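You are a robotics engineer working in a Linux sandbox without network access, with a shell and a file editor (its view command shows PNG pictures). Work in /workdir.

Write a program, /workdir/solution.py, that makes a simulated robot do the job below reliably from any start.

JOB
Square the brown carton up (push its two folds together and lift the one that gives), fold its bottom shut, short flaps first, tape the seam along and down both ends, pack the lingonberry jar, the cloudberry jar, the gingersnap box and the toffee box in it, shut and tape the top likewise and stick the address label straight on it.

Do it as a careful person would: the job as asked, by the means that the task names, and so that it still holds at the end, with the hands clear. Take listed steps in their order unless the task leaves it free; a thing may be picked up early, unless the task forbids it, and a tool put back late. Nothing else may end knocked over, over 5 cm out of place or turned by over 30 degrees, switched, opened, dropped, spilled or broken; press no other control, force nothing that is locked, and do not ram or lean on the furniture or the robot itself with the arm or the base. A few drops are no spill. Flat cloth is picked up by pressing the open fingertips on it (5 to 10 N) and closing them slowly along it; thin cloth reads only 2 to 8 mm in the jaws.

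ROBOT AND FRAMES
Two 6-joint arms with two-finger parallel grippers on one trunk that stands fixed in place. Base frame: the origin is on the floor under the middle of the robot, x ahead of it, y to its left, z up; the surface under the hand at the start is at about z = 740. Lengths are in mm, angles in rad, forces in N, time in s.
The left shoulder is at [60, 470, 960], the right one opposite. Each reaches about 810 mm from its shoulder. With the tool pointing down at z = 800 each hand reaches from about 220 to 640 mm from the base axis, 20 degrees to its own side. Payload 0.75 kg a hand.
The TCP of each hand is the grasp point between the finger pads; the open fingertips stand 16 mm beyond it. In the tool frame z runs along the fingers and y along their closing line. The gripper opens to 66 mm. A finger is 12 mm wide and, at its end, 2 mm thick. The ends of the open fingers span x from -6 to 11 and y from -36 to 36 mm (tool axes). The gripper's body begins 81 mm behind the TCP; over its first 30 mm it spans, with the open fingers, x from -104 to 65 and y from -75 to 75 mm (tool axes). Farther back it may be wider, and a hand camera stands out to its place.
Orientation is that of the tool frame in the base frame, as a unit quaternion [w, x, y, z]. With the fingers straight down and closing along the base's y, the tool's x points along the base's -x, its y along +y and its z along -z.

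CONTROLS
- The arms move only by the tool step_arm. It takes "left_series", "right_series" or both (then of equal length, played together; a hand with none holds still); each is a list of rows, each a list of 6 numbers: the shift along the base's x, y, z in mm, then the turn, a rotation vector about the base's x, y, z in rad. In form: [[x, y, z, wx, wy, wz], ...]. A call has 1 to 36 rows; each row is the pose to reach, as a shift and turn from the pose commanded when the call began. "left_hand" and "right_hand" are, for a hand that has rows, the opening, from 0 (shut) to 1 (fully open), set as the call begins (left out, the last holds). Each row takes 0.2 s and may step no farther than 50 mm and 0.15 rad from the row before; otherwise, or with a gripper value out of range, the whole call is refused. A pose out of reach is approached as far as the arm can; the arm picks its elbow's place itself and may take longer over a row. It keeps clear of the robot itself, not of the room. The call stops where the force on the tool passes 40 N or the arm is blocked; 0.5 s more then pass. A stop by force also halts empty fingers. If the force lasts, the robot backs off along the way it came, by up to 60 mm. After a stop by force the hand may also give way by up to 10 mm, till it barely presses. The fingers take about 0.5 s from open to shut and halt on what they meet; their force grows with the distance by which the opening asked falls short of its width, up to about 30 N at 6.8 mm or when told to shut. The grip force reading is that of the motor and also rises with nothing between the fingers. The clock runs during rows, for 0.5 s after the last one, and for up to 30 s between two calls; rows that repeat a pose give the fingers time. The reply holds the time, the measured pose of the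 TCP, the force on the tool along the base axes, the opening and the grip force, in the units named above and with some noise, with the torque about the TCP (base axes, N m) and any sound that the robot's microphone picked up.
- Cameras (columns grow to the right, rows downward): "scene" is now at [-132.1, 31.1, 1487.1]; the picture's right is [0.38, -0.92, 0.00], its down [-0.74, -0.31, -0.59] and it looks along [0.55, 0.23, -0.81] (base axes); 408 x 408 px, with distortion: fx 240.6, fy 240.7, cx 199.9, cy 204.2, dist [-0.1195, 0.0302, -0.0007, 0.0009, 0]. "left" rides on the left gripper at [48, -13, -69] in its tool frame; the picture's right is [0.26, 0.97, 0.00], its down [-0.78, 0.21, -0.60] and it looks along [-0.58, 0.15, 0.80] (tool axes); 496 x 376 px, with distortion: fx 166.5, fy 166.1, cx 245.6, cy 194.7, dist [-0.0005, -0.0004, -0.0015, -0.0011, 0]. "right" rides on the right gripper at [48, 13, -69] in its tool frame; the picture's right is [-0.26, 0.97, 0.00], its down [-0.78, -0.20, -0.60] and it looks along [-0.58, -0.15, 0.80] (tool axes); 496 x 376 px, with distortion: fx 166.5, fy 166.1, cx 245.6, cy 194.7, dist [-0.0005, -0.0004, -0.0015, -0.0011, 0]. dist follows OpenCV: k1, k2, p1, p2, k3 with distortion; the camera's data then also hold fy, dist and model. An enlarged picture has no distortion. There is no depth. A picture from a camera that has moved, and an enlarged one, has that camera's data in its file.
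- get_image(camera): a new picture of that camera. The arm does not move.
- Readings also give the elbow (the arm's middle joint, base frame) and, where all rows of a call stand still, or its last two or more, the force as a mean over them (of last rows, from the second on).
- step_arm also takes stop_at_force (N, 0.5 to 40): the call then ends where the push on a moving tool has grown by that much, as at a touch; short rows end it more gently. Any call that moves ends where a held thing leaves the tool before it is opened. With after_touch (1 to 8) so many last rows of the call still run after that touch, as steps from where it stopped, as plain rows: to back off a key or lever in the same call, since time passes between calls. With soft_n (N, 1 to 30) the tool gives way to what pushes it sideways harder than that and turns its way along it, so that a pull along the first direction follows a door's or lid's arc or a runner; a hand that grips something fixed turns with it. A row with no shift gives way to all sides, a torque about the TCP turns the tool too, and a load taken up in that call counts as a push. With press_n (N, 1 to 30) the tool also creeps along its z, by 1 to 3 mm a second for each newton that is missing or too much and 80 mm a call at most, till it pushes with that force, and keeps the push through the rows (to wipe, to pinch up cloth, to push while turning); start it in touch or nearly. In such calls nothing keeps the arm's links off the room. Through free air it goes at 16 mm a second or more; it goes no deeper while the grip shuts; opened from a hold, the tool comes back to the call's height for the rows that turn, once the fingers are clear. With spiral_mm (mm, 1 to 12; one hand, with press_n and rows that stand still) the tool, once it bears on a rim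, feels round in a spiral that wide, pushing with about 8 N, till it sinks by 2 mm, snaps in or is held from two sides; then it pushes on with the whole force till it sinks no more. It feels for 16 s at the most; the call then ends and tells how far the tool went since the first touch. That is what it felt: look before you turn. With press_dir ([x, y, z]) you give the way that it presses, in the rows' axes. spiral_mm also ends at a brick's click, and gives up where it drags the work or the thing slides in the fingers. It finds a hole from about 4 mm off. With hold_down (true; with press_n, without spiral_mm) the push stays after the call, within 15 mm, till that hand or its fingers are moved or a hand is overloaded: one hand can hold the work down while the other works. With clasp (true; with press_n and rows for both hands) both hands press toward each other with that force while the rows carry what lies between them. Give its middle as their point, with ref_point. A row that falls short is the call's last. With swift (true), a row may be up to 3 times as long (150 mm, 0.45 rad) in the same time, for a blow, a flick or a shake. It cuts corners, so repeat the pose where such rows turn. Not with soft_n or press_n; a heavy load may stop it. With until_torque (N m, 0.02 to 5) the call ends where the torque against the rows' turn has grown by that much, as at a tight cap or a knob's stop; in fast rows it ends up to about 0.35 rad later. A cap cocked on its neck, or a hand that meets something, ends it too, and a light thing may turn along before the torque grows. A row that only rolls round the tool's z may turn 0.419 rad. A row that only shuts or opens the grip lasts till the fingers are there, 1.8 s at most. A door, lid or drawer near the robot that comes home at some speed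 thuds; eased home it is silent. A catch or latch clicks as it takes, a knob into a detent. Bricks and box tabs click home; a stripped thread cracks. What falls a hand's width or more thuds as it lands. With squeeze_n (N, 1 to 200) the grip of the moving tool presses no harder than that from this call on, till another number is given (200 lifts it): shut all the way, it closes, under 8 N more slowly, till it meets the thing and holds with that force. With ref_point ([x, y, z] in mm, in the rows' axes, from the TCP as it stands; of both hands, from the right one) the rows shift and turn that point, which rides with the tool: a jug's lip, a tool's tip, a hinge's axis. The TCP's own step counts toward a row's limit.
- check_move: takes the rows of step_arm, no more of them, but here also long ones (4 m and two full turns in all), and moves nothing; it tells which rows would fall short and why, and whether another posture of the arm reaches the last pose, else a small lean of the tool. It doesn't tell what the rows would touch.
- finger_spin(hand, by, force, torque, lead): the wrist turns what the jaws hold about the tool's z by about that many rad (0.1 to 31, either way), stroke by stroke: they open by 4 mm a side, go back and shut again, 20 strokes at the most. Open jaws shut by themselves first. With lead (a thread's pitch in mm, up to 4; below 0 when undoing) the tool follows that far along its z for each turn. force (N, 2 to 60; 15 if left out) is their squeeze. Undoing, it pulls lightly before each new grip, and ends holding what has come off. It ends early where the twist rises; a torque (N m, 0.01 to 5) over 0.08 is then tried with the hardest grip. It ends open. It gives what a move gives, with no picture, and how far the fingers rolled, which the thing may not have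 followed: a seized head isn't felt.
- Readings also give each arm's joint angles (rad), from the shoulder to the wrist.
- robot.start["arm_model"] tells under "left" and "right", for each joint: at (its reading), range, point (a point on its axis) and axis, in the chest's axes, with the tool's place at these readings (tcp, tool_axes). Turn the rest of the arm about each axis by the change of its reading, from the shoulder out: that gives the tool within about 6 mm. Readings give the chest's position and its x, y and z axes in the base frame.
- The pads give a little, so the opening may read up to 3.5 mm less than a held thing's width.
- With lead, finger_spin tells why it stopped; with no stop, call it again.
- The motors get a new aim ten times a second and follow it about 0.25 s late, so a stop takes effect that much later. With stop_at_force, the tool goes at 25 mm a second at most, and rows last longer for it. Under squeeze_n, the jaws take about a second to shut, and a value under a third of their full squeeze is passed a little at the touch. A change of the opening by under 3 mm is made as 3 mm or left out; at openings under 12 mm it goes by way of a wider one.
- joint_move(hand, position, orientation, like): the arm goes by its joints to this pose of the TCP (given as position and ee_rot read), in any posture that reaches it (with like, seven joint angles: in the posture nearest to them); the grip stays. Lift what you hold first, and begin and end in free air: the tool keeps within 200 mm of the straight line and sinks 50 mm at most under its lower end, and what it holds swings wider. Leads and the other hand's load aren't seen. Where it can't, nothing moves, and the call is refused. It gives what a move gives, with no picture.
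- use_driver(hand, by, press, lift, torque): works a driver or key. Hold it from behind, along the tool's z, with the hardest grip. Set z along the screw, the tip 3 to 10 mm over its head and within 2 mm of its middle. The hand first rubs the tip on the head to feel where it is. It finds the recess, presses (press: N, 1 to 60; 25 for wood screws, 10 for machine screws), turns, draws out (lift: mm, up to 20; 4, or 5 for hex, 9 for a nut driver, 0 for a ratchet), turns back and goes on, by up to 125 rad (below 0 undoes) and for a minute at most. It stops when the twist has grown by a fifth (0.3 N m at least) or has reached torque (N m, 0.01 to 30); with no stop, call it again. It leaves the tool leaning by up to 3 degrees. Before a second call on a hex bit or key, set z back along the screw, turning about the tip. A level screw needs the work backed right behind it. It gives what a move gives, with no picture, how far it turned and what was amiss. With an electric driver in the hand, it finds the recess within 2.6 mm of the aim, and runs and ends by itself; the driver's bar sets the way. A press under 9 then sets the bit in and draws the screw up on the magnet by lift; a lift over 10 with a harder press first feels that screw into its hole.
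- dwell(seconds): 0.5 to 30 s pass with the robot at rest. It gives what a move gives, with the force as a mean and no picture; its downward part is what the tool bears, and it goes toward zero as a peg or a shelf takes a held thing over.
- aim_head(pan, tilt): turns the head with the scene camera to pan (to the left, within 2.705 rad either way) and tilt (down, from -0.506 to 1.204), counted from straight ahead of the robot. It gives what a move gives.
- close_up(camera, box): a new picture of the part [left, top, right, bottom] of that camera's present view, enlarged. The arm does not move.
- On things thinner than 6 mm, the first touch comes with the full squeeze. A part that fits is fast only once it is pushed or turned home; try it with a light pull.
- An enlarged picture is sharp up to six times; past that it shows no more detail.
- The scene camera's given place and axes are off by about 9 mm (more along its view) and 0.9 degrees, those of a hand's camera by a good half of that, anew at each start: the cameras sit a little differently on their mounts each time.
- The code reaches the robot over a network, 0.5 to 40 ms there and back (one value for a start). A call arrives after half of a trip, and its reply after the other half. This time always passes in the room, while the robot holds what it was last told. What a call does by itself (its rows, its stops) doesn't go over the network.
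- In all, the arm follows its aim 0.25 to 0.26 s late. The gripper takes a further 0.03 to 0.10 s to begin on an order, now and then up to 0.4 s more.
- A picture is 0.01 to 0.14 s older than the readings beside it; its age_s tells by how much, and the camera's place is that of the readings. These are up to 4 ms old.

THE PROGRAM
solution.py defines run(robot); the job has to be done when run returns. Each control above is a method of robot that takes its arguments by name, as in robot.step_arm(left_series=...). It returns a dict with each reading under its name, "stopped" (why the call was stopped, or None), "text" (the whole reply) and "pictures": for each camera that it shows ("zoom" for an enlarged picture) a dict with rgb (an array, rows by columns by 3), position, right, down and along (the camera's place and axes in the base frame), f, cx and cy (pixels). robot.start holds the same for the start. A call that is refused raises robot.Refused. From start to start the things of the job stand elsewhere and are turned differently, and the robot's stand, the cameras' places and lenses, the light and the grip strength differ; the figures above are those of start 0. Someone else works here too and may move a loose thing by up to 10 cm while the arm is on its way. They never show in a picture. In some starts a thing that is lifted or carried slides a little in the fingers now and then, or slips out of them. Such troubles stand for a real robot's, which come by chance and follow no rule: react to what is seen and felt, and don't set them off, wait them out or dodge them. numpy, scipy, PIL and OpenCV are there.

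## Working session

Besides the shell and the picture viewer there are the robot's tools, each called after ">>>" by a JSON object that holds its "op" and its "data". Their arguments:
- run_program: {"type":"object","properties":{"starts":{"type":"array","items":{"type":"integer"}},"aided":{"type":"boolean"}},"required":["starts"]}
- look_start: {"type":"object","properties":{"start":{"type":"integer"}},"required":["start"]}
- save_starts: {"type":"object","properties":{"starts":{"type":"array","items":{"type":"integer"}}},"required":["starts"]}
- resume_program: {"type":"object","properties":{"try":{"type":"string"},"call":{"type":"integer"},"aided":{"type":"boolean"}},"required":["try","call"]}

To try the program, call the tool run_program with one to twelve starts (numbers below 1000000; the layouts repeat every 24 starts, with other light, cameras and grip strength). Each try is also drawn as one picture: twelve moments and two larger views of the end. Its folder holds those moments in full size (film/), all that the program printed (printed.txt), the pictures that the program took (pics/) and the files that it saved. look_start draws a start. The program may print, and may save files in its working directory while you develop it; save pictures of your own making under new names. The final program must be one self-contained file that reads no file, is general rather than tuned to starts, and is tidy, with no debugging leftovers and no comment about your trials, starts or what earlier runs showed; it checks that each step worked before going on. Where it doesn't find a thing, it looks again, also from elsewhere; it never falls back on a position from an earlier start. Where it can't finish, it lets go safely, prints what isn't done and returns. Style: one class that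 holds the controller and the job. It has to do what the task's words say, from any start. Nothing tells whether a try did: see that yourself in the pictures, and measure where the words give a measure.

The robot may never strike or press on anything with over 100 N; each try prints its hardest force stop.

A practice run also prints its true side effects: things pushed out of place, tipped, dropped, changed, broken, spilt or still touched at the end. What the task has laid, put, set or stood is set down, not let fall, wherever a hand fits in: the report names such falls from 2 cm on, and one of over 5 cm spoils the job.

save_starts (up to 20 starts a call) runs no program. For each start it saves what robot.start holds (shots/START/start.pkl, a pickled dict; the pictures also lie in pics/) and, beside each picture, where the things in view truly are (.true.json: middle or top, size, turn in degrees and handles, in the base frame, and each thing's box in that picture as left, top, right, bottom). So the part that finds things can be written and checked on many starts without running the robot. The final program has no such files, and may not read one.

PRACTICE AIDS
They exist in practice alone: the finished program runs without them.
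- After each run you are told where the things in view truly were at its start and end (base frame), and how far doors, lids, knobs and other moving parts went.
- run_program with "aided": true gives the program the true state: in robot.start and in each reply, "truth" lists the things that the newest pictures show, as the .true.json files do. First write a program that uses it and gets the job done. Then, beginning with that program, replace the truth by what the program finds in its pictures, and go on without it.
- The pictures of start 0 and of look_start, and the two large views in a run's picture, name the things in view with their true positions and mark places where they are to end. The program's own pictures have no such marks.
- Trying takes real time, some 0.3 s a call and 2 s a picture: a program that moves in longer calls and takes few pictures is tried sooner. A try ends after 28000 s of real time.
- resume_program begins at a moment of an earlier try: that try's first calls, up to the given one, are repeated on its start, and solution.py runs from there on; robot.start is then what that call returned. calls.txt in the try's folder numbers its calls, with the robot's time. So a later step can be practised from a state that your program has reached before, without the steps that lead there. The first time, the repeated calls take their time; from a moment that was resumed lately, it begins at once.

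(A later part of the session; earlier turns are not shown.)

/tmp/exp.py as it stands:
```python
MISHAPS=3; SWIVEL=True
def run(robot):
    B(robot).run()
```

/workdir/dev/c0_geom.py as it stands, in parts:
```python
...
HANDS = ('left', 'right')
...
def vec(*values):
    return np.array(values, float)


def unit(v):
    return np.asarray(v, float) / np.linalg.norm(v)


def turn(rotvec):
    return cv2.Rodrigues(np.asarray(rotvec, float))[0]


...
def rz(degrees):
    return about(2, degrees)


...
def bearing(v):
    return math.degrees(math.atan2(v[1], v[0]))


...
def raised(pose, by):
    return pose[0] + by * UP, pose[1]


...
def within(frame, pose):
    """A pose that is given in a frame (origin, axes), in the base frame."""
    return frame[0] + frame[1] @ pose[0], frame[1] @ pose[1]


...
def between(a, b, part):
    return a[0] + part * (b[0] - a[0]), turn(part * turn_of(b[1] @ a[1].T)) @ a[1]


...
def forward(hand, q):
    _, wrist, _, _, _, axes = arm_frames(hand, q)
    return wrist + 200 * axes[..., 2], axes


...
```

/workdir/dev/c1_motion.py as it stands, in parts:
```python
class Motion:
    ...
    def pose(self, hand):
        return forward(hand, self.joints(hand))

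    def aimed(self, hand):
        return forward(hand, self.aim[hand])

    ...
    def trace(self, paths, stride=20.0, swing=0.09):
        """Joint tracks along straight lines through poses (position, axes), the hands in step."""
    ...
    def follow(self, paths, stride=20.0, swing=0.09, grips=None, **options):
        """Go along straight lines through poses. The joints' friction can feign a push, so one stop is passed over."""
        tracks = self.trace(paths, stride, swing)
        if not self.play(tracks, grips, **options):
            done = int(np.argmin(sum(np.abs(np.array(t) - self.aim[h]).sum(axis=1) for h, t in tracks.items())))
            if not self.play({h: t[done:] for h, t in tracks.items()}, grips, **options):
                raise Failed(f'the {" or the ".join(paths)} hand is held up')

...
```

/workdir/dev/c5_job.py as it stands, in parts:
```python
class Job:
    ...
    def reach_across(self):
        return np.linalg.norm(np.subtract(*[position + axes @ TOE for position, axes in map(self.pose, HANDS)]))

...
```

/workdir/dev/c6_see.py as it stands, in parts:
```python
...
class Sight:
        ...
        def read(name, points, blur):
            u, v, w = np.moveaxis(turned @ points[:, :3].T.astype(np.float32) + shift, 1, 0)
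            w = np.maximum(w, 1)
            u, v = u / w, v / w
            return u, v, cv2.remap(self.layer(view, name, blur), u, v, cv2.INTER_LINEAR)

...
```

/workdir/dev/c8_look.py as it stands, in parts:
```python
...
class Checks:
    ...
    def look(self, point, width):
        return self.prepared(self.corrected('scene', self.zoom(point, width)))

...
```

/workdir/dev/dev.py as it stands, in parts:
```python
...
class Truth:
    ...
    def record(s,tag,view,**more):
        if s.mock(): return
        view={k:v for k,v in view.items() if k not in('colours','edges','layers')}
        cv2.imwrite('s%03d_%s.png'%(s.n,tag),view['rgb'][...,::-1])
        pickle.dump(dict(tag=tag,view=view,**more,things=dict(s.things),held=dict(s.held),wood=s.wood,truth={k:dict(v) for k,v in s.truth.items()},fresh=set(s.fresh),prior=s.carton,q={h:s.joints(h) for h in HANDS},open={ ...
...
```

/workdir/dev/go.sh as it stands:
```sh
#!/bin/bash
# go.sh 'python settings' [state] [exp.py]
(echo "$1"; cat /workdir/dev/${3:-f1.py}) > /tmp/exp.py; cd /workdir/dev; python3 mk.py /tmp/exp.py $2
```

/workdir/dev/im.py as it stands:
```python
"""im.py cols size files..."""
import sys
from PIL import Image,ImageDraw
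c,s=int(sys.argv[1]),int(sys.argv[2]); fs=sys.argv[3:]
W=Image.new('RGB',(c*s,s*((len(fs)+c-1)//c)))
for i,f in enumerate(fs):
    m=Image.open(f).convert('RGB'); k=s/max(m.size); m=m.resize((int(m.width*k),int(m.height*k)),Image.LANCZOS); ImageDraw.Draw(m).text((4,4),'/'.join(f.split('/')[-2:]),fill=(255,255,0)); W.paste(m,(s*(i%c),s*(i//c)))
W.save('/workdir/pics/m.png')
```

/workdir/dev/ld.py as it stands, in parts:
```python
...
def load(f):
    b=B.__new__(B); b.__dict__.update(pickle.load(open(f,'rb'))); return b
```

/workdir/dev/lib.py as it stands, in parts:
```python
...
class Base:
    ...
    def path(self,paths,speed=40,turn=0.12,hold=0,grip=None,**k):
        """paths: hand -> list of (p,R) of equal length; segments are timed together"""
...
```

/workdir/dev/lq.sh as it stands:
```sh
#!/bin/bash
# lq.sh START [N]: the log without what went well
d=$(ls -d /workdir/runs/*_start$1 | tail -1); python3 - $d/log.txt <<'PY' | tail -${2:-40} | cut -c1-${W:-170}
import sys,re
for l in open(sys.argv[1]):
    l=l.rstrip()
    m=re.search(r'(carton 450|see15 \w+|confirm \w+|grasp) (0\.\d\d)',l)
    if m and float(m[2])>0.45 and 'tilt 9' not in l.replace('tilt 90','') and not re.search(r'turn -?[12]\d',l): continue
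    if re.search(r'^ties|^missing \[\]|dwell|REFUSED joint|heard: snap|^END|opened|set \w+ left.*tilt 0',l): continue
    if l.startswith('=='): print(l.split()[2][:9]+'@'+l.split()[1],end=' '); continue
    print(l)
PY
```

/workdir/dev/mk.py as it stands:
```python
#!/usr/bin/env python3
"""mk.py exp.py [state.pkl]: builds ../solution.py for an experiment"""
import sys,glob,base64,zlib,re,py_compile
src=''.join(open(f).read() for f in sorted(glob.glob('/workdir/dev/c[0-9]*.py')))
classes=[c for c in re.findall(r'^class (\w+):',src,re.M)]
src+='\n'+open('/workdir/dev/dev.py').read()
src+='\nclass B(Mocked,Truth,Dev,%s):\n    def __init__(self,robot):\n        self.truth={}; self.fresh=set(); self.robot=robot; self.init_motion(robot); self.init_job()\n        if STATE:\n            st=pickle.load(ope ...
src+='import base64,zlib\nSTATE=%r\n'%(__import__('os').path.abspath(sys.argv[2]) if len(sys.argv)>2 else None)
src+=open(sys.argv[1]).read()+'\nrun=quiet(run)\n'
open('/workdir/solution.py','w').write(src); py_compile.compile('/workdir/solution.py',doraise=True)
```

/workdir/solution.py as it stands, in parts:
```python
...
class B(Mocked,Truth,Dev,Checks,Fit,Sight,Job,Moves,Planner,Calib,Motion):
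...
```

```bash
cd /workdir/dev; for s in 120 124 127 129; do echo "--- $s"; ./lq.sh $s 60; done
```

```text
--- 120
   toffee b 0.54 [-12.5   0.7] 0.5;missing []
drag@42 square_up@56    pick square the carton up -2 {'left': (25, 66, 38), 'right': (25, 62, 0)}
stand_up@94 stand_up@119 square_up@138 stand_up@163 Mishap: there is no room to stand the carton up.
stand_up@178 stand_up@203 stand_up@221    pick carry the carton -1 6
stand_up@233 fold_shor@243 fold_long@253 tape@268    pick take the tape gun -0 (12, 12)
272    confirm gun 0.44 [ 321. -358.] [-0.  0.  0.] 1 tilt 0
274    confirm gun 0.37 [ 320. -359.] [-1. -1.  0.] 0 tilt 0
  >> 283 right hand out of reach, approached as far as the arm can: row 3 (row 3: the arm can't take that pose from this posture; short by 5.0 mm and 0.035 rad)
296      at 146.0 f 4.5 steer -0  w 21.9 turn -1 [114.  -3. 143.] tilt 0.0
306      at 92 f 5.0 steer 0 rip w 21.9 turn -1 [ 87.  -1. 186.] tilt 0.0
310      at 20 f 10.0 steer 0 rip w 21.9 turn -0 [ 20.  -4. 185.] tilt 0.0
317      at -49 f 10.0 steer -1 rip w 21.9 turn -0 [-49.  -4. 186.] tilt 0.0
320      at -95 f 10.0 steer -1 rip w 21.9 turn -1 [-98.  -2. 186.] tilt 0.0
331      at -134 f 5.0 steer 0 rip w 21.9 turn 0 [-117.   -4.  154.] tilt 0
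334      at -168.0 f 7.5 steer -1 rip w 21.9 turn 1 [-117.   -7.  124.] tilt 0
   pick put the tape gun back -1 (12, 12)
roll_over@354 roll_over@379    pick clasp the carton 5 {'left': (0, 56), 'right': (60, 33)}
roll_over@404    pick clasp the carton 7 {'left': (-25, 56), 'right': (60, 33)}
roll_over@428    pick clasp the carton 9 {'left': (-25, 48), 'right': (60, 33)}
roll_over@452 roll_over@477 roll_over@500 Not done: pack the gingersnap box, pack the toffee box, pack the lingonberry jar, pack the cloudberry jar, shut and tape the top
--- 124
drag@42 square_up@56    pick square the carton up 9 {'left': (25, 66, 0), 'right': (25, 62, 0)}
stand_up@94 106 197s carton 450 0.44 [276. -87.] -92 lean 89 [-8. -2.  4.  4.] | err [ 0. 12.] -9 tilt 88 lean 80 [0. 0. 0. 0.]
108 197s carton 800 0.51 [265. -89.] -84 lean 80 [-6.  2.  6.  0.] | err [2. 1.] -0 tilt 88 lean 80 [0. 0. 0. 0.]
stand_up@108 fold_shor@118 fold_long@128    pick fold a long flap 9 ('left', 1, 0, 40)
tape@143 147    confirm gun 0.41 [ 400. -357.] [-1.  0.  0.] 1 tilt 0
149    confirm gun 0.35 [ 399. -358.] [-2. -1.  0.] 0 tilt 0
  >> 158 right hand out of reach, approached as far as the arm can: row 7 (row 7: the arm can't take that pose from this posture; short by 7.0 mm and 0.07 rad)
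171      at 146.0 f 4.5 steer -0 rip w 21.8 turn -8 [115.  -1. 140.] tilt 0.0
180      at 92 f 2.5 steer -1 rip w 21.8 turn -7 [ 87.   2. 186.] tilt 0.0
184      at 20 f 7.5 steer -1 rip w 21.8 turn -7 [ 20.  -1. 185.] tilt 0.0
191      at -49 f 7.5 steer -1 rip w 21.8 turn -6 [-49.  -3. 186.] tilt 0.0
194      at -95 f 7.5 steer -1 rip w 21.8 turn -7 [-99.  -1. 185.] tilt 0.0
206      at -134 f 7.5 steer -2 rip w 21.8 turn -7 [-116.   -2.  153.] tilt 0
209      at -168.0 f 10.0 steer -3 rip w 22.6 turn -6 [-115.   -9.  116.] tilt 0
215   grasp 0.37 turn -16 err [ -3. -17.  30.] w 22.6
215   grasp 0.37 turn -16 err [ -3. -17.  30.] w 22.6
220   grasp 0.66 turn -11 err [ 1. -1. -0.] w 21.8
roll_over@229 roll_over@254    pick clasp the carton 6 {'left': (-25, 56), 'right': (60, 33)}
roll_over@279 roll_over@305 roll_over@332 roll_over@358 roll_over@382 Not done: pack the gingersnap box, pack the toffee box, pack the lingonberry jar, pack the cloudberr
--- 127
drag@42    pick drag the carton 5 {'left': (-40, 45, 50), 'right': (160, 70, 0)}
55 112s carton 450 0.37 [ 337. -133.] -90 lean 1 [ 5. -1. -1.  5.] | err [-19.  58.] -30 tilt 0 lean 2 [0. 0. 0. 0.]
57 112s carton 800 0.49 [ 297. -178.] -61 lean 3 [  1. -12.  10.  -1.] | err [0. 1.] 0 tilt 0 lean 2 [0. 0. 0. 0.]
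drag@57    pick drag the carton 7 {'left': (-40, 45, -25), 'right': (160, 70, 0)}
drag@71 square_up@85    pick square the carton up 3 {'left': (-25, 66, 38), 'right': (-25, 62, 38)}
STOP 107 stopped in row 4 (left hand): the force on the tool passed its limit at 40 N (the readings
stand_up@111    pick carry the carton 6 6
125 242s carton 450 0.35 [ 302. -328.] -90 lean 90 [-32.  19.   9. -19.] | err [34. 37.] -7 tilt 90 lean 79 [ 1. -1.  1.  1.]
127 242s carton 800 0.57 [ 265. -302.] -83 lean 80 [ 0.  1.  1. -0.] | err [3. 3.] -0 tilt 90 lean 79 [ 1. -1.  1.  1.]
stand_up@127 fold_shor@139 fold_long@149 tape@164 168    confirm gun 0.41 [ 375. -588.] [ 0. -2.  0.] 0 tilt 0
170    confirm gun 0.29 [ 374. -588.] [-1. -2.  0.] 0 tilt 0
192      at 146.0 f 4.5 steer 1  w 22.0 turn -2 [115.  -3. 139.] tilt 0.0
202      at 92 f 5.0 steer -1 rip w 22.0 turn -3 [ 87.   1. 187.] tilt 0.0
206      at 20 f 10.0 steer 0 rip w 22.0 turn -1 [ 15.  -2. 186.] tilt 0.0
213      at -49 f 10.0 steer 0 rip w 22.0 turn -1 [-48.  -2. 186.] tilt 0.0
216      at -95 f 10.0 steer 1 rip w 22.0 turn -1 [-95.  -3. 186.] tilt 0.0
228      at -134 f 7.5 steer 0 rip w 22.0 turn 0 [-115.   -4.  150.] tilt 0
231      at -168.0 f 14.0 steer -2 rip w 23.8 turn 1 [-116.   -5.  106.] tilt 0
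237   grasp 0.29 turn -19 err [ -5. -32.  63.] w 23.5
237   grasp 0.29 turn -19 err [ -5. -32.  63.] w 23.5
roll_over@252 roll_over@279 roll_over@305 329 634s carton 450 0.35 [ 433. -114.] -57 lean 91 [ 6. -0.  3.  6.] | err [ 11. 160.] 1 tilt 90 lean 87 [90. 90. 90. 90.]
331 634s carton 800 0.50 [ 293. -191.] -57 lean 87 [89. 91. 91. 91.] | err [2. 1.] 0 tilt 90 lean 87 [90. 90. 90. 90.]
roll_over@331    pick clasp the carton 7 {'left': (25, 56), 'right': (90, 42)}
roll_over@357 roll_over@378 roll_over@399 Not done: pack the gingersnap box, pack the toffee box, pack the lingonberry jar, pack the cloudberry jar, shut and tape the top
--- 129
drag@42 drag@57 square_up@71 stand_up@109 fold_shor@125 fold_long@135 tape@150 156    confirm gun 0.36 [ 368. -512.] [-0. -0.  0.] 1 tilt 0
177      at 146.0 f 7.0 steer 0 rip w 21.8 turn -2 [115.  -1. 142.] tilt 0.0
187      at 92 f 2.5 steer -1 rip w 21.8 turn -1 [ 89.  -0. 186.] tilt 0.0
191      at 20 f 7.5 steer -0 rip w 21.8 turn -1 [ 21.  -0. 185.] tilt 0.0
198      at -49 f 7.5 steer -1 rip w 21.8 turn -1 [-49.  -1. 186.] tilt 0.0
201      at -95 f 7.5 steer -1 rip w 21.8 turn -1 [-94.  -1. 186.] tilt 0.0
212      at -134 f 5.0 steer 0 rip w 21.8 turn -1 [-114.    1.  157.] tilt 0
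215      at -168.0 f 7.5 steer -1 rip w 21.8 turn 1 [-115.   -6.  124.] tilt 0
roll_over@235 roll_over@261 roll_over@285 roll_over@310 roll_over@337 roll_over@362 roll_over@387 Not done: pack the gingersnap box, pack the toffee box, pack the lingonb
```

```bash
cd /workdir/dev; grep -A14 '^== 235' ../runs/098_start129/log.txt | cut -c1-150; cat cp.py; ./go.sh 'MISHAPS=0; CLASP=True; UNTIL="stand_up"' ../runs/098_start129/at235.pkl; cat >> ../solution.py <<'EOF'
_r=B.roll_over
def ro(s):
    _r(s); raise KeyError('done')
ro.__name__='roll_over'
B.roll_over=ro
EOF
```

```text
== 235 roll_over 452s cpu 57
261 495s carton 450 0.55 [ 359. -146.] -66 lean 88 [90. 90. 89. 90.] | err [-0.  1.] 1 tilt 90 lean 88 [90. 94. 90. 91.]
== 261 roll_over 495s cpu 59
285 536s carton 450 0.57 [ 339. -137.] -71 lean 88 [90. 90. 89. 90.] | err [0. 1.] 0 tilt 90 lean 88 [90. 93. 90. 90.]
== 285 roll_over 536s cpu 62
310 576s carton 450 0.59 [ 347. -132.] -83 lean 88 [90. 90. 89. 90.] | err [-0.  1.] 0 tilt 90 lean 88 [90. 93. 90. 90.]
== 310 roll_over 576s cpu 64
337 620s carton 450 0.59 [ 324. -154.] -75 lean 88 [90. 91. 89. 90.] | err [0. 1.] 0 tilt 90 lean 88 [90. 93. 90. 90.]
== 337 roll_over 620s cpu 66
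362 663s carton 450 0.63 [ 325. -147.] -84 lean 88 [90. 90. 89. 90.] | err [-0.  1.] 0 tilt 90 lean 88 [90. 93. 90. 90.]
== 362 roll_over 663s cpu 71
387 705s carton 450 0.62 [ 320. -144.] -86 lean 88 [90. 91. 90. 90.] | err [-0.  1.] 0 tilt 90 lean 88 [90. 93. 90. 90.]
== 387 roll_over 705s cpu 74
Not done: pack the gingersnap box, pack the toffee box, pack the lingonberry jar, pack the cloudberry jar, shut and tape the top, stick the label on.
END
"""cp.py DIR: the tips in the true carton's frame"""
import sys,glob,pickle
from c0_geom import *
np.set_printoptions(precision=0, suppress=True, linewidth=190)
for f in sorted(glob.glob(sys.argv[1]+'/d*_clasp.pkl')):
    d=pickle.load(open(f,'rb')); c=d['truth']['carton']; R=rz(c['yaw'])@rx(90-c['tilt']); o=vec(*c['centre'])+R@vec(0,71.75,0)
    print(f[-13:-10],c['tilt'],*[R.T@(within(forward(h,d['q'][h]),(vec(x,y,16),np.eye(3)))[0]-o) for h,x,y in(('left',10,0),('left',0,0),('right',10,19),('right',10,-19))])
```

>>> {"op": "resume_program", "data": {"try": "098_start129", "call": 235, "aided": true}}

```text
start 129: the program ran to its end; ended at 498 s after 34 calls; force stops 0; side effects: none; picture: runs/099_start129/film.png
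truly, at the start (base frame, mm): brown carton middle [360.0, -170.0, 742.0], turned -90.0 degrees; lingonberry jar middle [289.0, 81.0, 781.0], turned 88.0 degrees; brown carton inside top [315.0, -170.0, 813.0], turned -90.0 degrees; cloudberry jar middle [293.0, 191.0, 781.0], turned 88.0 degrees; gingersnap box middle [376.0, 78.0, 768.0], turned 88.0 degrees; toffee box middle [380.0, 188.0, 765.0], turned 88.0 degrees; address label middle [484.0, 130.0, 815.0], turned -90.0 degrees; brown carton left wall middle [360.0, -140.0, 748.0], turned to 2.0 degrees (shut 90.0, open 0.0); brown carton left top flap middle [442.0, -140.0, 748.0], turned to 0.0 degrees (shut 90.0, open 0.0); brown carton front top flap middle [446.0, -170.0, 742.0], turned to 0.0 degrees (shut 90.0, open 0.0); preserve board middle [333.0, 135.0, 744.0], turned 88.0 degrees; brown carton left bottom flap middle [278.0, -140.0, 748.0], turned to 0.0 degrees (shut 90.0, open 0.0); brown carton front bottom flap middle [274.0, -170.0, 742.0], turned to 0.0 degrees (shut 90.0, open 0.0); brown carton back wall middle [360.0, -310.0, 751.0], turned to 178.0 degrees (shut 90.0, open 0.0); brown carton back top flap middle [446.0, -310.0, 751.0], turned to 0.0 degrees (shut 90.0, open 0.0); label feeder middle [510.0, 130.0, 777.0], turned -90.0 degrees
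truly, at the end (base frame, mm): brown carton middle [291.0, -170.0, 861.0], turned -67.0 degrees; lingonberry jar middle [289.0, 81.0, 781.0], turned 88.0 degrees; brown carton inside top [357.0, -143.0, 906.0], turned -67.0 degrees; cloudberry jar middle [293.0, 191.0, 781.0], turned 88.0 degrees; gingersnap box middle [376.0, 78.0, 768.0], turned 88.0 degrees; toffee box middle [380.0, 188.0, 765.0], turned 88.0 degrees; address label middle [484.0, 130.0, 815.0], turned -90.0 degrees; blue tape gun middle [377.0, -508.0, 769.0], turned 5.0 degrees; brown carton right bottom flap middle [384.0, -205.0, 906.0], turned to 93.6 degrees (shut 90.0, open 0.0); brown carton right wall middle [397.0, -239.0, 861.0], turned to 88.3 degrees (shut 90.0, open 0.0); brown carton front bottom flap middle [324.0, -157.0, 912.0], turned to 90.3 degrees (shut 90.0, open 0.0); brown carton right top flap middle [397.0, -239.0, 779.0], turned to 0.0 degrees (shut 90.0, open 0.0); brown carton back bottom flap middle [392.0, -132.0, 912.0], turned to 90.4 degrees (shut 90.0, open 0.0)
truly, parts that move: brown carton left wall turns from 90 (shut) to 0 (open) degrees: 2 at the start, 2 to 135.1 on the way, 88.3 at the end; brown carton left top flap turns from 90 (shut) to 0 (open) degrees: 0 at the start, 0 to 0.4 on the way, 0.2 at the end; brown carton front top flap turns from 90 (shut) to 0 (open) degrees: 0 at the start, -0.1 to 2.6 on the way, 1.4 at the end; brown carton left bottom flap turns from 90 (shut) to 0 (open) degrees: 0 at the start, 0 to 148.9 on the way, 90.7 at the end; brown carton front bottom flap turns from 90 (shut) to 0 (open) degrees: 0 at the start, -1.5 to 90.5 on the way, 90.3 at the end; brown carton back wall turns from 90 (shut) to 0 (open) degrees: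 178 at the start, 45 to 178 on the way, 91.7 at the end; brown carton back top flap turns from 90 (shut) to 0 (open) degrees: 0 at the start, 0 to 2.8 on the way, 1.2 at the end; brown carton back bottom flap turns from 90 (shut) to 0 (open) degrees: 0 at the start, -1.5 to 90.6 on the way, 90.4 at the end
EXC KeyError('done') [('run', 2610), ('run', 2628), ('run', 1965), ('do_job', 1947), ('ro', 2633)]
```

```bash
cd /workdir/dev; d=$(ls -d ../runs/*/ | tail -1); cat $d/log.txt | cut -c1-150; python3 im.py 4 330 $d/s*_clasp.png
```

```text
== 235 roll_over 452s cpu 1
247    clasp 2 209 [0 1 0] [2 1 1] tilt 90 yaw -49.8 z 861.0
250    clasp 2 208 [ 0  1 -1] [1 0 1] tilt 90 yaw -49.8 z 861.0
252    clasp 3 208 [-1  0 -2] [-1 -1 -1] tilt 90 yaw -49.8 z 874.0
254    clasp 4 209 [-2 -2  1] [ 0  0 -1] tilt 101 yaw -50.8 z 903.0
256    clasp 5 208 [0 0 3] [0 0 1] tilt 112 yaw -53.8 z 928.0
258    clasp 6 205 [1 1 3] [-1 -1  0] tilt 111 yaw -58.8 z 918.0
260    clasp 7 191 [ 2 -1  3] [-14   1   0] tilt 90 yaw -67.8 z 861.0
269 498s carton 450 0.56 [ 352. -146.] -68 lean 88 [91. 90. 89. 90.] | err [0. 1.] -0 tilt 90 lean 88 [90. 94. 90. 91.]
EXC KeyError('done') [('run', 2610), ('run', 2628), ('run', 1965), ('do_job', 1947), ('ro', 2633)]
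```

View /workdir/pics/m.png

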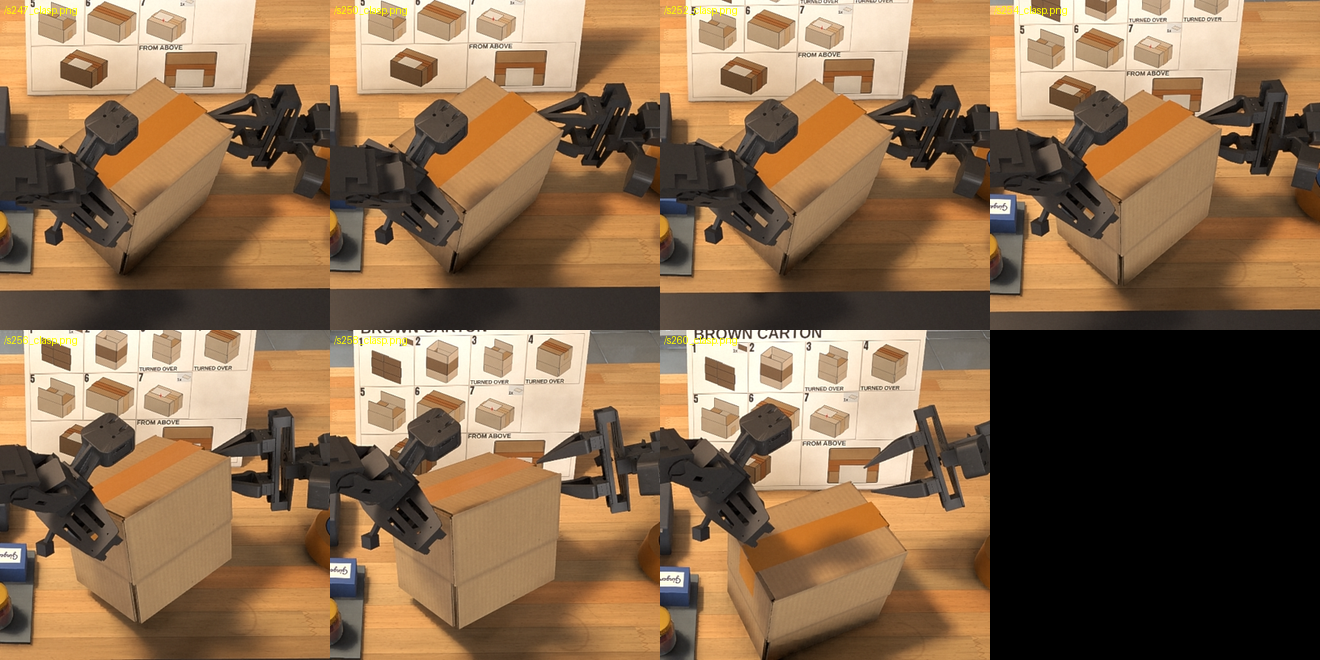

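```bash
cd /workdir/dev; d=$(ls -d ../runs/*/ | tail -1); python3 cp.py $d; cat > /tmp/t.py <<'EOF'
import sys,pickle; sys.path.insert(0,'/workdir/dev')
from c0_geom import *
np.set_printoptions(precision=1, suppress=True, linewidth=190)
for r in pickle.load(open(sys.argv[1]+'/trace.pkl','rb')):
    if r['name']!='step_arm': continue
    a=unit(forward('right',r['right']['q'])[0]-forward('left',r['left']['q'])[0]); R=rz(bearing(a))
    print(r['n'],r['t'],*[(r[h]['F']@R) for h in HANDS],np.degrees(r['left']['q']).round(),np.degrees(r['right']['q']).round())
EOF
python3 /tmp/t.py $d; grep -n "clasp" old_c5.txt | head; grep -n "def lay_down" -A26 old_c5.txt
```

```text
247 90 [-111.  -23.   11.] [-103.  -23.   16.] [113. -13.  -2.] [113. -14.  36.]
250 90 [-111.  -22.    9.] [-103.  -22.   15.] [113. -13.  -2.] [113. -13.  36.]
252 90 [-110.  -21.   11.] [-102.  -21.   16.] [113. -13.  -2.] [113. -13.  36.]
254 101 [-110.  -21.   17.] [-102.  -22.   23.] [114. -13.  -5.] [115. -14.  33.]
256 112 [-109.  -22.   19.] [-101.  -24.   25.] [112. -12.  -8.] [114. -12.  30.]
258 111 [-107.  -27.   35.] [-99. -28.  41.] [112. -14.   5.] [113.  -6.  43.]
260 90 [-74.  33.  72.] [-66.  34.  78.] [129.  53.  40.] [127.  80.  67.]
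236 456.5 [-0.1  2.6 -0.4] [-0.1  1.8  4.1] [-12. -22. 106.  -0.  95. -12.] [ -6.   3. 112. -37.  13. -36.]
238 461.1 [-0.2  2.7 -0.2] [0.1 4.2 3.2] [-12. -22. 106.  -0.  95. -12.] [  1.  32. 119. -88. -89. -62.]
239 465.4 [-11.7   6.8   0.8] [0.9 1.7 3.6] [ 75.  24.  89. -24.  39.  41.] [  1.  32. 119. -88. -89. -62.]
241 466.4 [ 3.1 -1.4  4.8] [-4.6 -7.6  5.8] [ 75.  27.  92. -27.  33.  45.] [  1.  39. 118. -88. -89. -67.]
242 467.7 [-4.9  1.7  2. ] [-4.6 -6.7  6. ] [ 75.  27.  92. -27.  33.  45.] [  1.  39. 117. -88. -89. -67.]
243 469.0 [10.3 -3.8 -4.1] [-3.7 -6.1  5.6] [ 75.  27.  92. -26.  33.  44.] [  1.  39. 117. -88. -89. -67.]
244 470.7 [-15.6   5.4   0.7] [ 7.   6.8 -8.9] [ 74.  30.  86. -24.  35.  41.] [  4.  38. 120. -85. -88. -69.]
245 472.2 [-17.    4.3   1.6] [ 8.1  2.6 -5.8] [ 74.  30.  86. -24.  35.  41.] [  4.  38. 121. -85. -88. -70.]
246 472.9 [-1.7 -2.6  4.6] [10.4  8.7  1.1] [ 74.  30.  86. -24.  35.  41.] [  4.  38. 121. -85. -88. -70.]
248 474.5 [-6.2 -1.   2.9] [14.2  4.6  0.9] [ 74.  30.  86. -25.  35.  42.] [  4.  38. 121. -84. -88. -70.]
249 475.2 [-2.3 -3.   0.4] [14.7  4.7  2.8] [ 74.  30.  86. -25.  35.  42.] [  4.  38. 121. -84. -88. -70.]
251 476.4 [-12.3   0.6  -8.4] [ 17.3   8.3 -10. ] [ 74.  29.  85. -23.  37.  40.] [  4.  36. 122. -85. -88. -68.]
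253 477.7 [-13.2  -0.2  -8.2] [ 8.5 -2.  -7.9] [ 72.  28.  82. -18.  39.  31.] [  3.  30. 121. -87. -82. -52.]
255 479.3 [-11.2  -0.7  -4.6] [ 8.7 -2.1 -8.7] [ 68.  27.  79. -12.  41.  21.] [  3.  25. 119. -92. -76. -34.]
257 480.6 [-25.1   1.3  -0.9] [ 8.9 -2.6 -7.4] [65. 28. 77. -8. 41. 13.] [  3.  23. 114. -98. -73. -17.]
259 482.0 [-17.3  -0.3  -0.8] [ -3.8 -11.3   1.4] [62. 30. 74. -2. 41.  4.] [   5.   24.  109. -105.  -71.    0.]
261 483.6 [-12.7   1.   -0.8] [-4.5 -9.1  1.8] [62. 30. 74. -2. 42.  3.] [   4.   24.  108. -106.  -70.    1.]
262 484.9 [18.4 -0.1 -0.4] [ -6.4 -11.9   1.6] [62. 26. 82. -2. 39.  4.] [   1.   25.  106. -108.  -72.    1.]
263 486.6 [ 0.9 -0.2 -7.5] [-0.6 -1.6 -7.6] [62. 23. 76. -2. 47.  3.] [   1.   20.  104. -110.  -75.    9.]
264 490.6 [1.4 9.8 4.7] [-0.3  0.4 -5.8] [-12. -21. 106.  -0.  95. -12.] [   1.   20.  103. -110.  -75.    9.]
265 493.3 [1.5 8.7 3.9] [ 5.4 12.8 -0.8] [-12. -21. 106.  -0.  95. -12.] [ -3.   5. 104. -70. -13.   1.]
267 497.8 [0.3 7.2 1.9] [1.3 8.9 5. ] [-12. -21. 106.  -0.  95. -12.] [-12. -21. 106.  -0.  96. -12.]
357:        clasped = self.reach_across()
359:            went = self.follow({h: p[k:k + 1] for h, p in paths.items()}, stride=8, swing=0.06); self.clasp_rep(k)
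360:            if not went or self.reach_across() < clasped - 8:
361:                print('   clasp lost', k)
```

```bash
cd /workdir/dev; sed -n 345,370p old_c5.txt; grep -l "roll_over\|turn_over" ../runs/*/log.txt | while read f; do echo $f $(grep -A6 'roll_over\|turn_over' $f | grep -c 'tilt 1[78]') $(grep -c 'roll_over\|turn_over' $f); done; grep -n "^TOE\|^HEEL\|^TIP\|TOE,\|HEEL =" c0_geom.py
```

```text
        self.tape(); self.dump('taped%d' % self.carton['top'])
        self.put_gun_back()
        self.see_carton()

    def roll_over(self):
        room, goal = self.lying_place(self.carton)
        keys, paths, starts = self.pick('turn the carton over', self.roll_over_ways(self.carton, goal), 32)
        self.begin(starts, 32)
        self.follow({h: p[1:2] for h, p in paths.items()})
        self.settle(*HANDS)
        self.follow({h: p[2:3] for h, p in paths.items()}, stride=4)
        self.bear({h: -SIDE[h] * 11 * self.carton['floor'][1][:, 0] for h in HANDS})
        clasped = self.reach_across()
        for k in range(3, len(paths['left']) - 2):
            went = self.follow({h: p[k:k + 1] for h, p in paths.items()}, stride=8, swing=0.06); self.clasp_rep(k)
            if not went or self.reach_across() < clasped - 8:
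                print('   clasp lost', k)
                break
        self.bear(dict.fromkeys(HANDS))
        across = unit(self.pose('right')[0] - self.pose('left')[0])
        self.follow({h: [(self.aimed(h)[0] + SIDE[h] * 22 * across, self.aimed(h)[1])] for h in HANDS}, stride=6)
        self.rise(HANDS, 50)
        self.set_carton(goal)
        self.park(*HANDS)
        self.see_carton()

../runs/087_start101/log.txt 3 1
../runs/087_start104/log.txt 3 1
../runs/087_start110/log.txt 1 1
../runs/087_start98/log.txt 2 1
../runs/090_start110/log.txt 0 1
../runs/090_start98/log.txt 1 1
../runs/091_start98/log.txt 0 1
../runs/092_start98/log.txt 0 1
../runs/093_start98/log.txt 0 1
../runs/094_start98/log.txt 1 2
../runs/095_start98/log.txt 0 2
../runs/096_start98/log.txt 0 2
../runs/098_start120/log.txt 0 7
../runs/098_start124/log.txt 0 7
../runs/098_start127/log.txt 0 7
../runs/098_start129/log.txt 0 7
../runs/099_start129/log.txt 0 1
21:TIP = 16.0                                  # fingertips beyond the TCP
22:TOE, HEEL = (-0.5, 0, TIP), (10.0, 0, TIP)  # the corners of their ends; the heel is on the camera's side
```

```bash
cd /workdir/runs; ls 087_start101 | grep -v '^[ds][0-9]\|^at'; for d in 087_start101 090_start98; do grep -A4 'roll_over' $d/log.txt | cut -c1-140; done; ls /workdir/dev/old; cd /workdir; git log --oneline 2>/dev/null | head -3; python3 /tmp/t.py runs/087_start101 | awk -v a=$(grep roll_over runs/087_start101/log.txt | head -1 | cut -d' ' -f2) '$1>a+6 && $1<a+20'
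```

```text
calls.txt
film
film.png
log.txt
pics
printed.txt
solution.py
trace.pkl
== 349 roll_over 611s cpu 55
375 662s carton 450 0.07 [ 404. -122.] -39 lean 94 [90. 90. 90. 90.] | err [ 66. -74.] 84 tilt 180 lean 88 [1. 0. 0. 0.]
377 662s carton 800 0.25 [513. -56.] -32 lean 90 [1. 2. 9. 2.] | err [-50. -20.] 92 tilt 180 lean 88 [1. 0. 0. 0.]
379 662s carton 1300 0.59 [ 501. -110.] -123 lean 91 [ 3. -1. -1. -1.] | err [ 2. -0.] 0 tilt 180 lean 88 [1. 0. 0. 0.]
== 379 stand_up 662s cpu 63
== 510 roll_over 897s cpu 66
537 945s carton 450 0.70 [ 467. -145.] -79 lean 90 [ 2. -1.  1. -1.] | err [1. 0.] 1 tilt 180 lean 90 [1. 1. 0. 0.]
== 537 stand_up 945s cpu 68
   pick carry the carton 7 1
551 975s carton 450 0.60 [ 360. -139.] -50 lean 90 [ 1.  2.  3. -0.] | err [2. 1.] 0 tilt 90 lean 90 [1. 1. 1. 0.]
c0_geom.py
c1_motion.py
c2_cal.py
c2_cal_a.py
c4_v1.py
c5_v1.py
dev.py
dev_old.py
357 633.3 [ 3.5 -1.7  3.9] [-4.5 -7.8  5.5] [ 83.  30. 111.  64. -46. -69.] [  2.  41. 112. -93. -91. -64.]
358 635.1 [-12.    4.8   3.5] [ 6.4  7.7 -8.1] [ 81.  32. 107.  64. -44. -71.] [  5.  40. 115. -90. -90. -66.]
359 636.6 [-25.3   6.5   4.5] [16.6  5.9 -8. ] [ 81.  33. 107.  64. -44. -71.] [  4.  40. 115. -91. -90. -66.]
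360 637.5 [-17.6   1.4  -7.9] [ 19.8   8.9 -10.2] [ 82.  31. 106.  66. -43. -74.] [  4.  37. 116. -91. -90. -64.]
361 639.0 [-0.5 -7.3 -4.6] [18.9  6.9 -9.4] [ 77.  24. 108.  63. -33. -66.] [  4.  32. 117. -92. -86. -48.]
362 640.3 [ 0.9 -4.8 -3.4] [14.  -1.5 -7.8] [ 72.  20. 110.  54. -22. -52.] [  4.  28. 116. -95. -83. -33.]
363 641.6 [-0.3 -2.9 -3.9] [15.6 -0.  -9.2] [ 66.  18. 110.  23. -15. -16.] [  5.  25. 115. -98. -79. -18.]
364 643.0 [-11.   -1.1   2.4] [ 2.7 -0.2 -6.2] [ 60.  19. 110. -28. -16.  41.] [   6.   24.  112. -102.  -77.   -3.]
365 644.3 [-11.1  -3.9   2.7] [-1.4 -9.7  2.7] [ 55.  22. 109. -50. -25.  68.] [   8.   25.  108. -107.  -76.   11.]
366 645.8 [2.8 0.  4.5] [-3.3 -8.7  2.9] [ 54.  22. 109. -51. -25.  68.] [   8.   25.  108. -107.  -74.   12.]
367 647.2 [13.3  0.4 -4.3] [-5.  -8.9  2.9] [ 54.  19. 115. -49. -26.  66.] [   5.   26.  106. -109.  -76.   12.]
368 648.7 [-1.2  0.8 -6.7] [-1.6  0.1 -6.7] [ 53.  13. 112. -66. -21.  85.] [   4.   20.  105. -111.  -78.   19.]
```

```bash
cd /workdir/dev; cat > f7.py <<'EOF'
class C(B):
    def rep(s,tag):
        keep=s.reading; v=s.look(s.pose('left')[0]/2+s.pose('right')[0]/2,450); s.record('clasp',v); s.reading=keep; T=s.truth
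        o=vec(*T['carton']['centre']); pts={k:vec(*T[k]['centre']) for k in s.fresh if 'wall' in k or 'flap' in k or 'inside' in k}
        if not hasattr(s,'p0'):
            R=rz(T['carton']['yaw']); s.p0={k:R.T@(p-o)-vec(0,71.75,0) for k,p in {**pts,'carton':o}.items()}
        pts['carton']=o; ks=[k for k in pts if k in s.p0]; A=np.array([s.p0[k] for k in ks]); Bq=np.array([pts[k] for k in ks])
        R=Rotation.align_vectors(Bq-Bq.mean(0),A-A.mean(0))[0]; t=Bq.mean(0)-R.apply(A.mean(0))
        tip=lambda h,x,y:R.inv().apply(within(s.pose(h),(vec(x,y,16),np.eye(3)))[0]-t).round().astype(int)
        a=unit(s.pose('right')[0]-s.pose('left')[0])
        print(tag,len(ks),'%.0f'%s.reach_across(),R.as_euler('ZYX',degrees=True).round(),tip('left',0,0),tip('right',0,19),tip('right',0,-19),*['%.0f'%(a@keep[h+'_ft_force']) for h in HANDS])
    def note_clasp(s,paths,k):
        if k!=3: return
        for j in range(3,8):
            for t in (.25,.5,.75,1):
                s.follow({h:[between(p[j],p[j+1],t)] for h,p in paths.items()},stride=3,swing=.02)
                s.rep(j+t)
                if s.reach_across()<198: raise KeyError('x')
        raise KeyError('x')
def run(robot):
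    C(robot).run()
EOF
./go.sh 'MISHAPS=0' ../runs/098_start129/at235.pkl f7.py
```

```text
(no output)
```

>>> {"op": "resume_program", "data": {"try": "098_start129", "call": 235, "aided": true}}

```text
start 129: the program ran to its end; ended at 477 s after 16 calls; force stops 0; side effects: parcel right is still touched; parcel left is still touched; picture: runs/100_start129/film.png
truly, at the start (base frame, mm): brown carton middle [360.0, -170.0, 742.0], turned -90.0 degrees; lingonberry jar middle [289.0, 81.0, 781.0], turned 88.0 degrees; brown carton inside top [315.0, -170.0, 813.0], turned -90.0 degrees; cloudberry jar middle [293.0, 191.0, 781.0], turned 88.0 degrees; gingersnap box middle [376.0, 78.0, 768.0], turned 88.0 degrees; toffee box middle [380.0, 188.0, 765.0], turned 88.0 degrees; address label middle [484.0, 130.0, 815.0], turned -90.0 degrees; brown carton left wall middle [360.0, -140.0, 748.0], turned to 2.0 degrees (shut 90.0, open 0.0); brown carton left top flap middle [442.0, -140.0, 748.0], turned to 0.0 degrees (shut 90.0, open 0.0); brown carton front top flap middle [446.0, -170.0, 742.0], turned to 0.0 degrees (shut 90.0, open 0.0); preserve board middle [333.0, 135.0, 744.0], turned 88.0 degrees; brown carton left bottom flap middle [278.0, -140.0, 748.0], turned to 0.0 degrees (shut 90.0, open 0.0); brown carton front bottom flap middle [274.0, -170.0, 742.0], turned to 0.0 degrees (shut 90.0, open 0.0); brown carton back wall middle [360.0, -310.0, 751.0], turned to 178.0 degrees (shut 90.0, open 0.0); brown carton back top flap middle [446.0, -310.0, 751.0], turned to 0.0 degrees (shut 90.0, open 0.0); label feeder middle [510.0, 130.0, 777.0], turned -90.0 degrees
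truly, at the end (base frame, mm): brown carton middle [308.0, -184.0, 884.0], turned -48.0 degrees; lingonberry jar middle [289.0, 81.0, 781.0], turned 88.0 degrees; brown carton inside top [363.0, -135.0, 926.0], turned -48.0 degrees; cloudberry jar middle [293.0, 191.0, 781.0], turned 88.0 degrees; gingersnap box middle [376.0, 78.0, 768.0], turned 88.0 degrees; toffee box middle [380.0, 188.0, 765.0], turned 88.0 degrees; address label middle [484.0, 130.0, 815.0], turned -90.0 degrees; brown carton left wall middle [295.0, -61.0, 881.0], turned to 88.3 degrees (shut 90.0, open 0.0); brown carton right wall middle [431.0, -213.0, 881.0], turned to 88.3 degrees (shut 90.0, open 0.0); brown carton left bottom flap middle [320.0, -88.0, 927.0], turned to 91.1 degrees (shut 90.0, open 0.0); brown carton right bottom flap middle [409.0, -185.0, 925.0], turned to 94.2 degrees (shut 90.0, open 0.0); brown carton right top flap middle [428.0, -216.0, 799.0], turned to 0.0 degrees (shut 90.0, open 0.0); brown carton left top flap middle [293.0, -64.0, 799.0], turned to 0.2 degrees (shut 90.0, open 0.0); brown carton front bottom flap middle [336.0, -159.0, 933.0], turned to 90.3 degrees (shut 90.0, open 0.0); brown carton back bottom flap middle [393.0, -114.0, 930.0], turned to 90.4 degrees (shut 90.0, open 0.0); brown carton back wall middle [418.0, -91.0, 878.0], turned to 91.7 degrees (shut 90.0, open 0.0)
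truly, parts that move: brown carton left wall turns from 90 (shut) to 0 (open) degrees: 2 at the start, 2 to 88.3 on the way, 88.3 at the end; brown carton left top flap turns from 90 (shut) to 0 (open) degrees: 0 at the start, 0 to 0.2 on the way, 0.2 at the end; brown carton front top flap turns from 90 (shut) to 0 (open) degrees: 0 at the start, 0 to 0.8 on the way, 0.8 at the end; brown carton left bottom flap turns from 90 (shut) to 0 (open) degrees: 0 at the start, 0 to 91.8 on the way, 91.1 at the end; brown carton front bottom flap turns from 90 (shut) to 0 (open) degrees: 0 at the start, 0 to 90.3 on the way, 90.3 at the end; brown carton back wall turns from 90 (shut) to 0 (open) degrees: 178 at the start, 91.7 to 178 on the way, 91.7 at the end; brown carton back top flap turns from 90 (shut) to 0 (open) degrees: 0 at the start, 0 to 0 on the way, 0 at the end; brown carton right bottom flap turns from 90 (shut) to 0 (open) degrees: 94.2 at the start, 94.2 to 94.2 on the way, 94.2 at the end
EXC KeyError('centre') [('do_job', 1947), ('roll_over', 1562), ('lay_down', 1581), ('note_clasp', 2643), ('rep', 2630)]
```

```bash
cd /workdir/dev; d=$(ls -d ../runs/*/ | tail -1); cat $d/log.txt | cut -c1-150
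```

```text
== 235 roll_over 452s cpu 0
EXC KeyError('centre') [('do_job', 1947), ('roll_over', 1562), ('lay_down', 1581), ('note_clasp', 2643), ('rep', 2630)]
```

```bash
cd /workdir/dev; sed -i "s/ or 'inside' in k}/}/" f7.py; ./go.sh 'MISHAPS=0' ../runs/098_start129/at235.pkl f7.py
```

```text
(no output)
```

>>> {"op": "resume_program", "data": {"try": "098_start129", "call": 235, "aided": true}}

```text
start 129: the program ran to its end; ended at 489 s after 37 calls; force stops 0; side effects: none; picture: runs/101_start129/film.png
truly, at the start (base frame, mm): brown carton middle [360.0, -170.0, 742.0], turned -90.0 degrees; lingonberry jar middle [289.0, 81.0, 781.0], turned 88.0 degrees; brown carton inside top [315.0, -170.0, 813.0], turned -90.0 degrees; cloudberry jar middle [293.0, 191.0, 781.0], turned 88.0 degrees; gingersnap box middle [376.0, 78.0, 768.0], turned 88.0 degrees; toffee box middle [380.0, 188.0, 765.0], turned 88.0 degrees; address label middle [484.0, 130.0, 815.0], turned -90.0 degrees; brown carton left wall middle [360.0, -140.0, 748.0], turned to 2.0 degrees (shut 90.0, open 0.0); brown carton left top flap middle [442.0, -140.0, 748.0], turned to 0.0 degrees (shut 90.0, open 0.0); brown carton front top flap middle [446.0, -170.0, 742.0], turned to 0.0 degrees (shut 90.0, open 0.0); preserve board middle [333.0, 135.0, 744.0], turned 88.0 degrees; brown carton left bottom flap middle [278.0, -140.0, 748.0], turned to 0.0 degrees (shut 90.0, open 0.0); brown carton front bottom flap middle [274.0, -170.0, 742.0], turned to 0.0 degrees (shut 90.0, open 0.0); brown carton back wall middle [360.0, -310.0, 751.0], turned to 178.0 degrees (shut 90.0, open 0.0); brown carton back top flap middle [446.0, -310.0, 751.0],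 turned to 0.0 degrees (shut 90.0, open 0.0); label feeder middle [510.0, 130.0, 777.0], turned -90.0 degrees
truly, at the end (base frame, mm): brown carton middle [298.0, -178.0, 862.0], turned -61.0 degrees; lingonberry jar middle [289.0, 81.0, 781.0], turned 88.0 degrees; brown carton inside top [361.0, -144.0, 906.0], turned -61.0 degrees; cloudberry jar middle [293.0, 191.0, 781.0], turned 88.0 degrees; gingersnap box middle [376.0, 78.0, 768.0], turned 88.0 degrees; toffee box middle [380.0, 188.0, 765.0], turned 88.0 degrees; address label middle [484.0, 130.0, 815.0], turned -90.0 degrees; brown carton left bottom flap middle [330.0, -88.0, 909.0], turned to 90.0 degrees (shut 90.0, open 0.0); brown carton right bottom flap middle [395.0, -204.0, 906.0], turned to 93.7 degrees (shut 90.0, open 0.0); brown carton right wall middle [411.0, -235.0, 862.0], turned to 88.3 degrees (shut 90.0, open 0.0); brown carton left wall middle [314.0, -56.0, 862.0], turned to 88.3 degrees (shut 90.0, open 0.0); brown carton back bottom flap middle [395.0, -130.0, 912.0], turned to 90.3 degrees (shut 90.0, open 0.0); brown carton front bottom flap middle [330.0, -161.0, 912.0], turned to 90.3 degrees (shut 90.0, open 0.0); brown carton back wall middle [427.0, -113.0, 862.0], turned to 91.7 degrees (shut 90.0, open 0.0); brown carton right top flap middle [411.0, -235.0, 779.0], turned to 0.0 degrees (shut 90.0, open 0.0); brown carton left top flap middle [314.0, -56.0, 779.0], turned to 0.2 degrees (shut 90.0, open 0.0)
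truly, parts that move: brown carton left wall turns from 90 (shut) to 0 (open) degrees: 2 at the start, 2 to 88.3 on the way, 88.3 at the end; brown carton left top flap turns from 90 (shut) to 0 (open) degrees: 0 at the start, 0 to 0.2 on the way, 0.2 at the end; brown carton front top flap turns from 90 (shut) to 0 (open) degrees: 0 at the start, 0 to 0.8 on the way, 0.8 at the end; brown carton left bottom flap turns from 90 (shut) to 0 (open) degrees: 0 at the start, 0 to 91.8 on the way, 90 at the end; brown carton front bottom flap turns from 90 (shut) to 0 (open) degrees: 0 at the start, 0 to 90.3 on the way, 90.3 at the end; brown carton back wall turns from 90 (shut) to 0 (open) degrees: 178 at the start, 91.7 to 178 on the way, 91.7 at the end; brown carton back top flap turns from 90 (shut) to 0 (open) degrees: 0 at the start, 0 to 0 on the way, 0 at the end; brown carton right bottom flap turns from 90 (shut) to 0 (open) degrees: 94.2 at the start, 93.7 to 94.2 on the way, 93.7 at the end
EXC KeyError('x') [('run', 1965), ('do_job', 1947), ('roll_over', 1562), ('lay_down', 1581), ('note_clasp', 2644)]
```

```bash
cd /workdir/dev; d=$(ls -d ../runs/*/ | tail -1); cat $d/log.txt | cut -c1-150
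```

```text
== 235 roll_over 452s cpu 0
3.25 10 208 [-49.   0.   0.] [-102  -20   14] [106 -21  -6] [106 -19  32] -16 8
3.5 10 209 [-49.   0.  -3.] [-103  -20   12] [107 -20  -5] [107 -19  33] -14 11
3.75 10 208 [-51.   1.  -6.] [-103  -21   14] [106 -21  -5] [106 -19  33] -7 10
4 10 208 [-51.   1.  -8.] [-102  -20   13] [106 -21  -5] [106 -19  33] -11 10
4.25 10 208 [-52.   2. -11.] [-102  -21   14] [106 -20  -4] [106 -19  34] -14 10
4.5 10 208 [-53.   2. -14.] [-103  -21   16] [106 -20  -5] [106 -19  33] -14 11
4.75 10 207 [-54.   3. -17.] [-102  -21   14] [105 -21  -5] [105 -19  33] -9 9
5 10 208 [-54.   3. -20.] [-103  -21   15] [106 -21  -4] [106 -19  34] -15 11
5.25 10 207 [-55.   3. -23.] [-102  -22   17] [106 -21  -5] [106 -19  33] -25 10
5.5 10 208 [-56.   3. -25.] [-103  -21   15] [106 -21  -4] [106 -19  34] -27 10
5.75 10 208 [-56.   4. -28.] [-103  -22   16] [106 -21  -4] [106 -19  34] -26 11
6 10 194 [-63.  -0.   2.] [-76  22  76] [118  28  42] [117  51  73] -15 -2
EXC KeyError('x') [('run', 1965), ('do_job', 1947), ('roll_over', 1562), ('lay_down', 1581), ('note_clasp', 2644)]
```

```bash
cd /workdir/dev; python3 - <<'EOF'
s=open('f7.py').read(); k=s.index('    def note_clasp')
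open('f7.py','w').write(s[:k]+'''    def note_clasp(s,paths,k):
        if k!=3: return
        ax=s.carton['floor'][1][:,0]; A={h:s.aimed(h) for h in HANDS}
        A={h:raised(p,45) for h,p in A.items()}
        s.follow({h:[A[h]] for h in HANDS},stride=8); s.rep('up')
        def spun(h,a):
            p,R=A[h]; c=p+R@vec(0,0,16); T=turn(math.radians(a)*ax); return c+T@(p-c),T@R
        try:
            for a in (10,20,28,36,44,20,0):
                s.follow({'left':[spun('left',a)]},stride=8,swing=.05); s.rep('L%d'%a)
                if s.reach_across()<198: raise KeyError('x')
        except Failed as e: print(e); s.follow({'left':[A['left']]},stride=8,swing=.05)
        for a in (10,20,28,34,40,46,55):
            s.follow({'right':[spun('right',-a)]},stride=8,swing=.05); s.rep('R%d'%a)
            if s.reach_across()<198: raise KeyError('x')
        raise KeyError('x')
def run(robot):
    C(robot).run()
''')
EOF
./go.sh 'MISHAPS=0' ../runs/098_start129/at235.pkl f7.py
```

```text
(no output)
```

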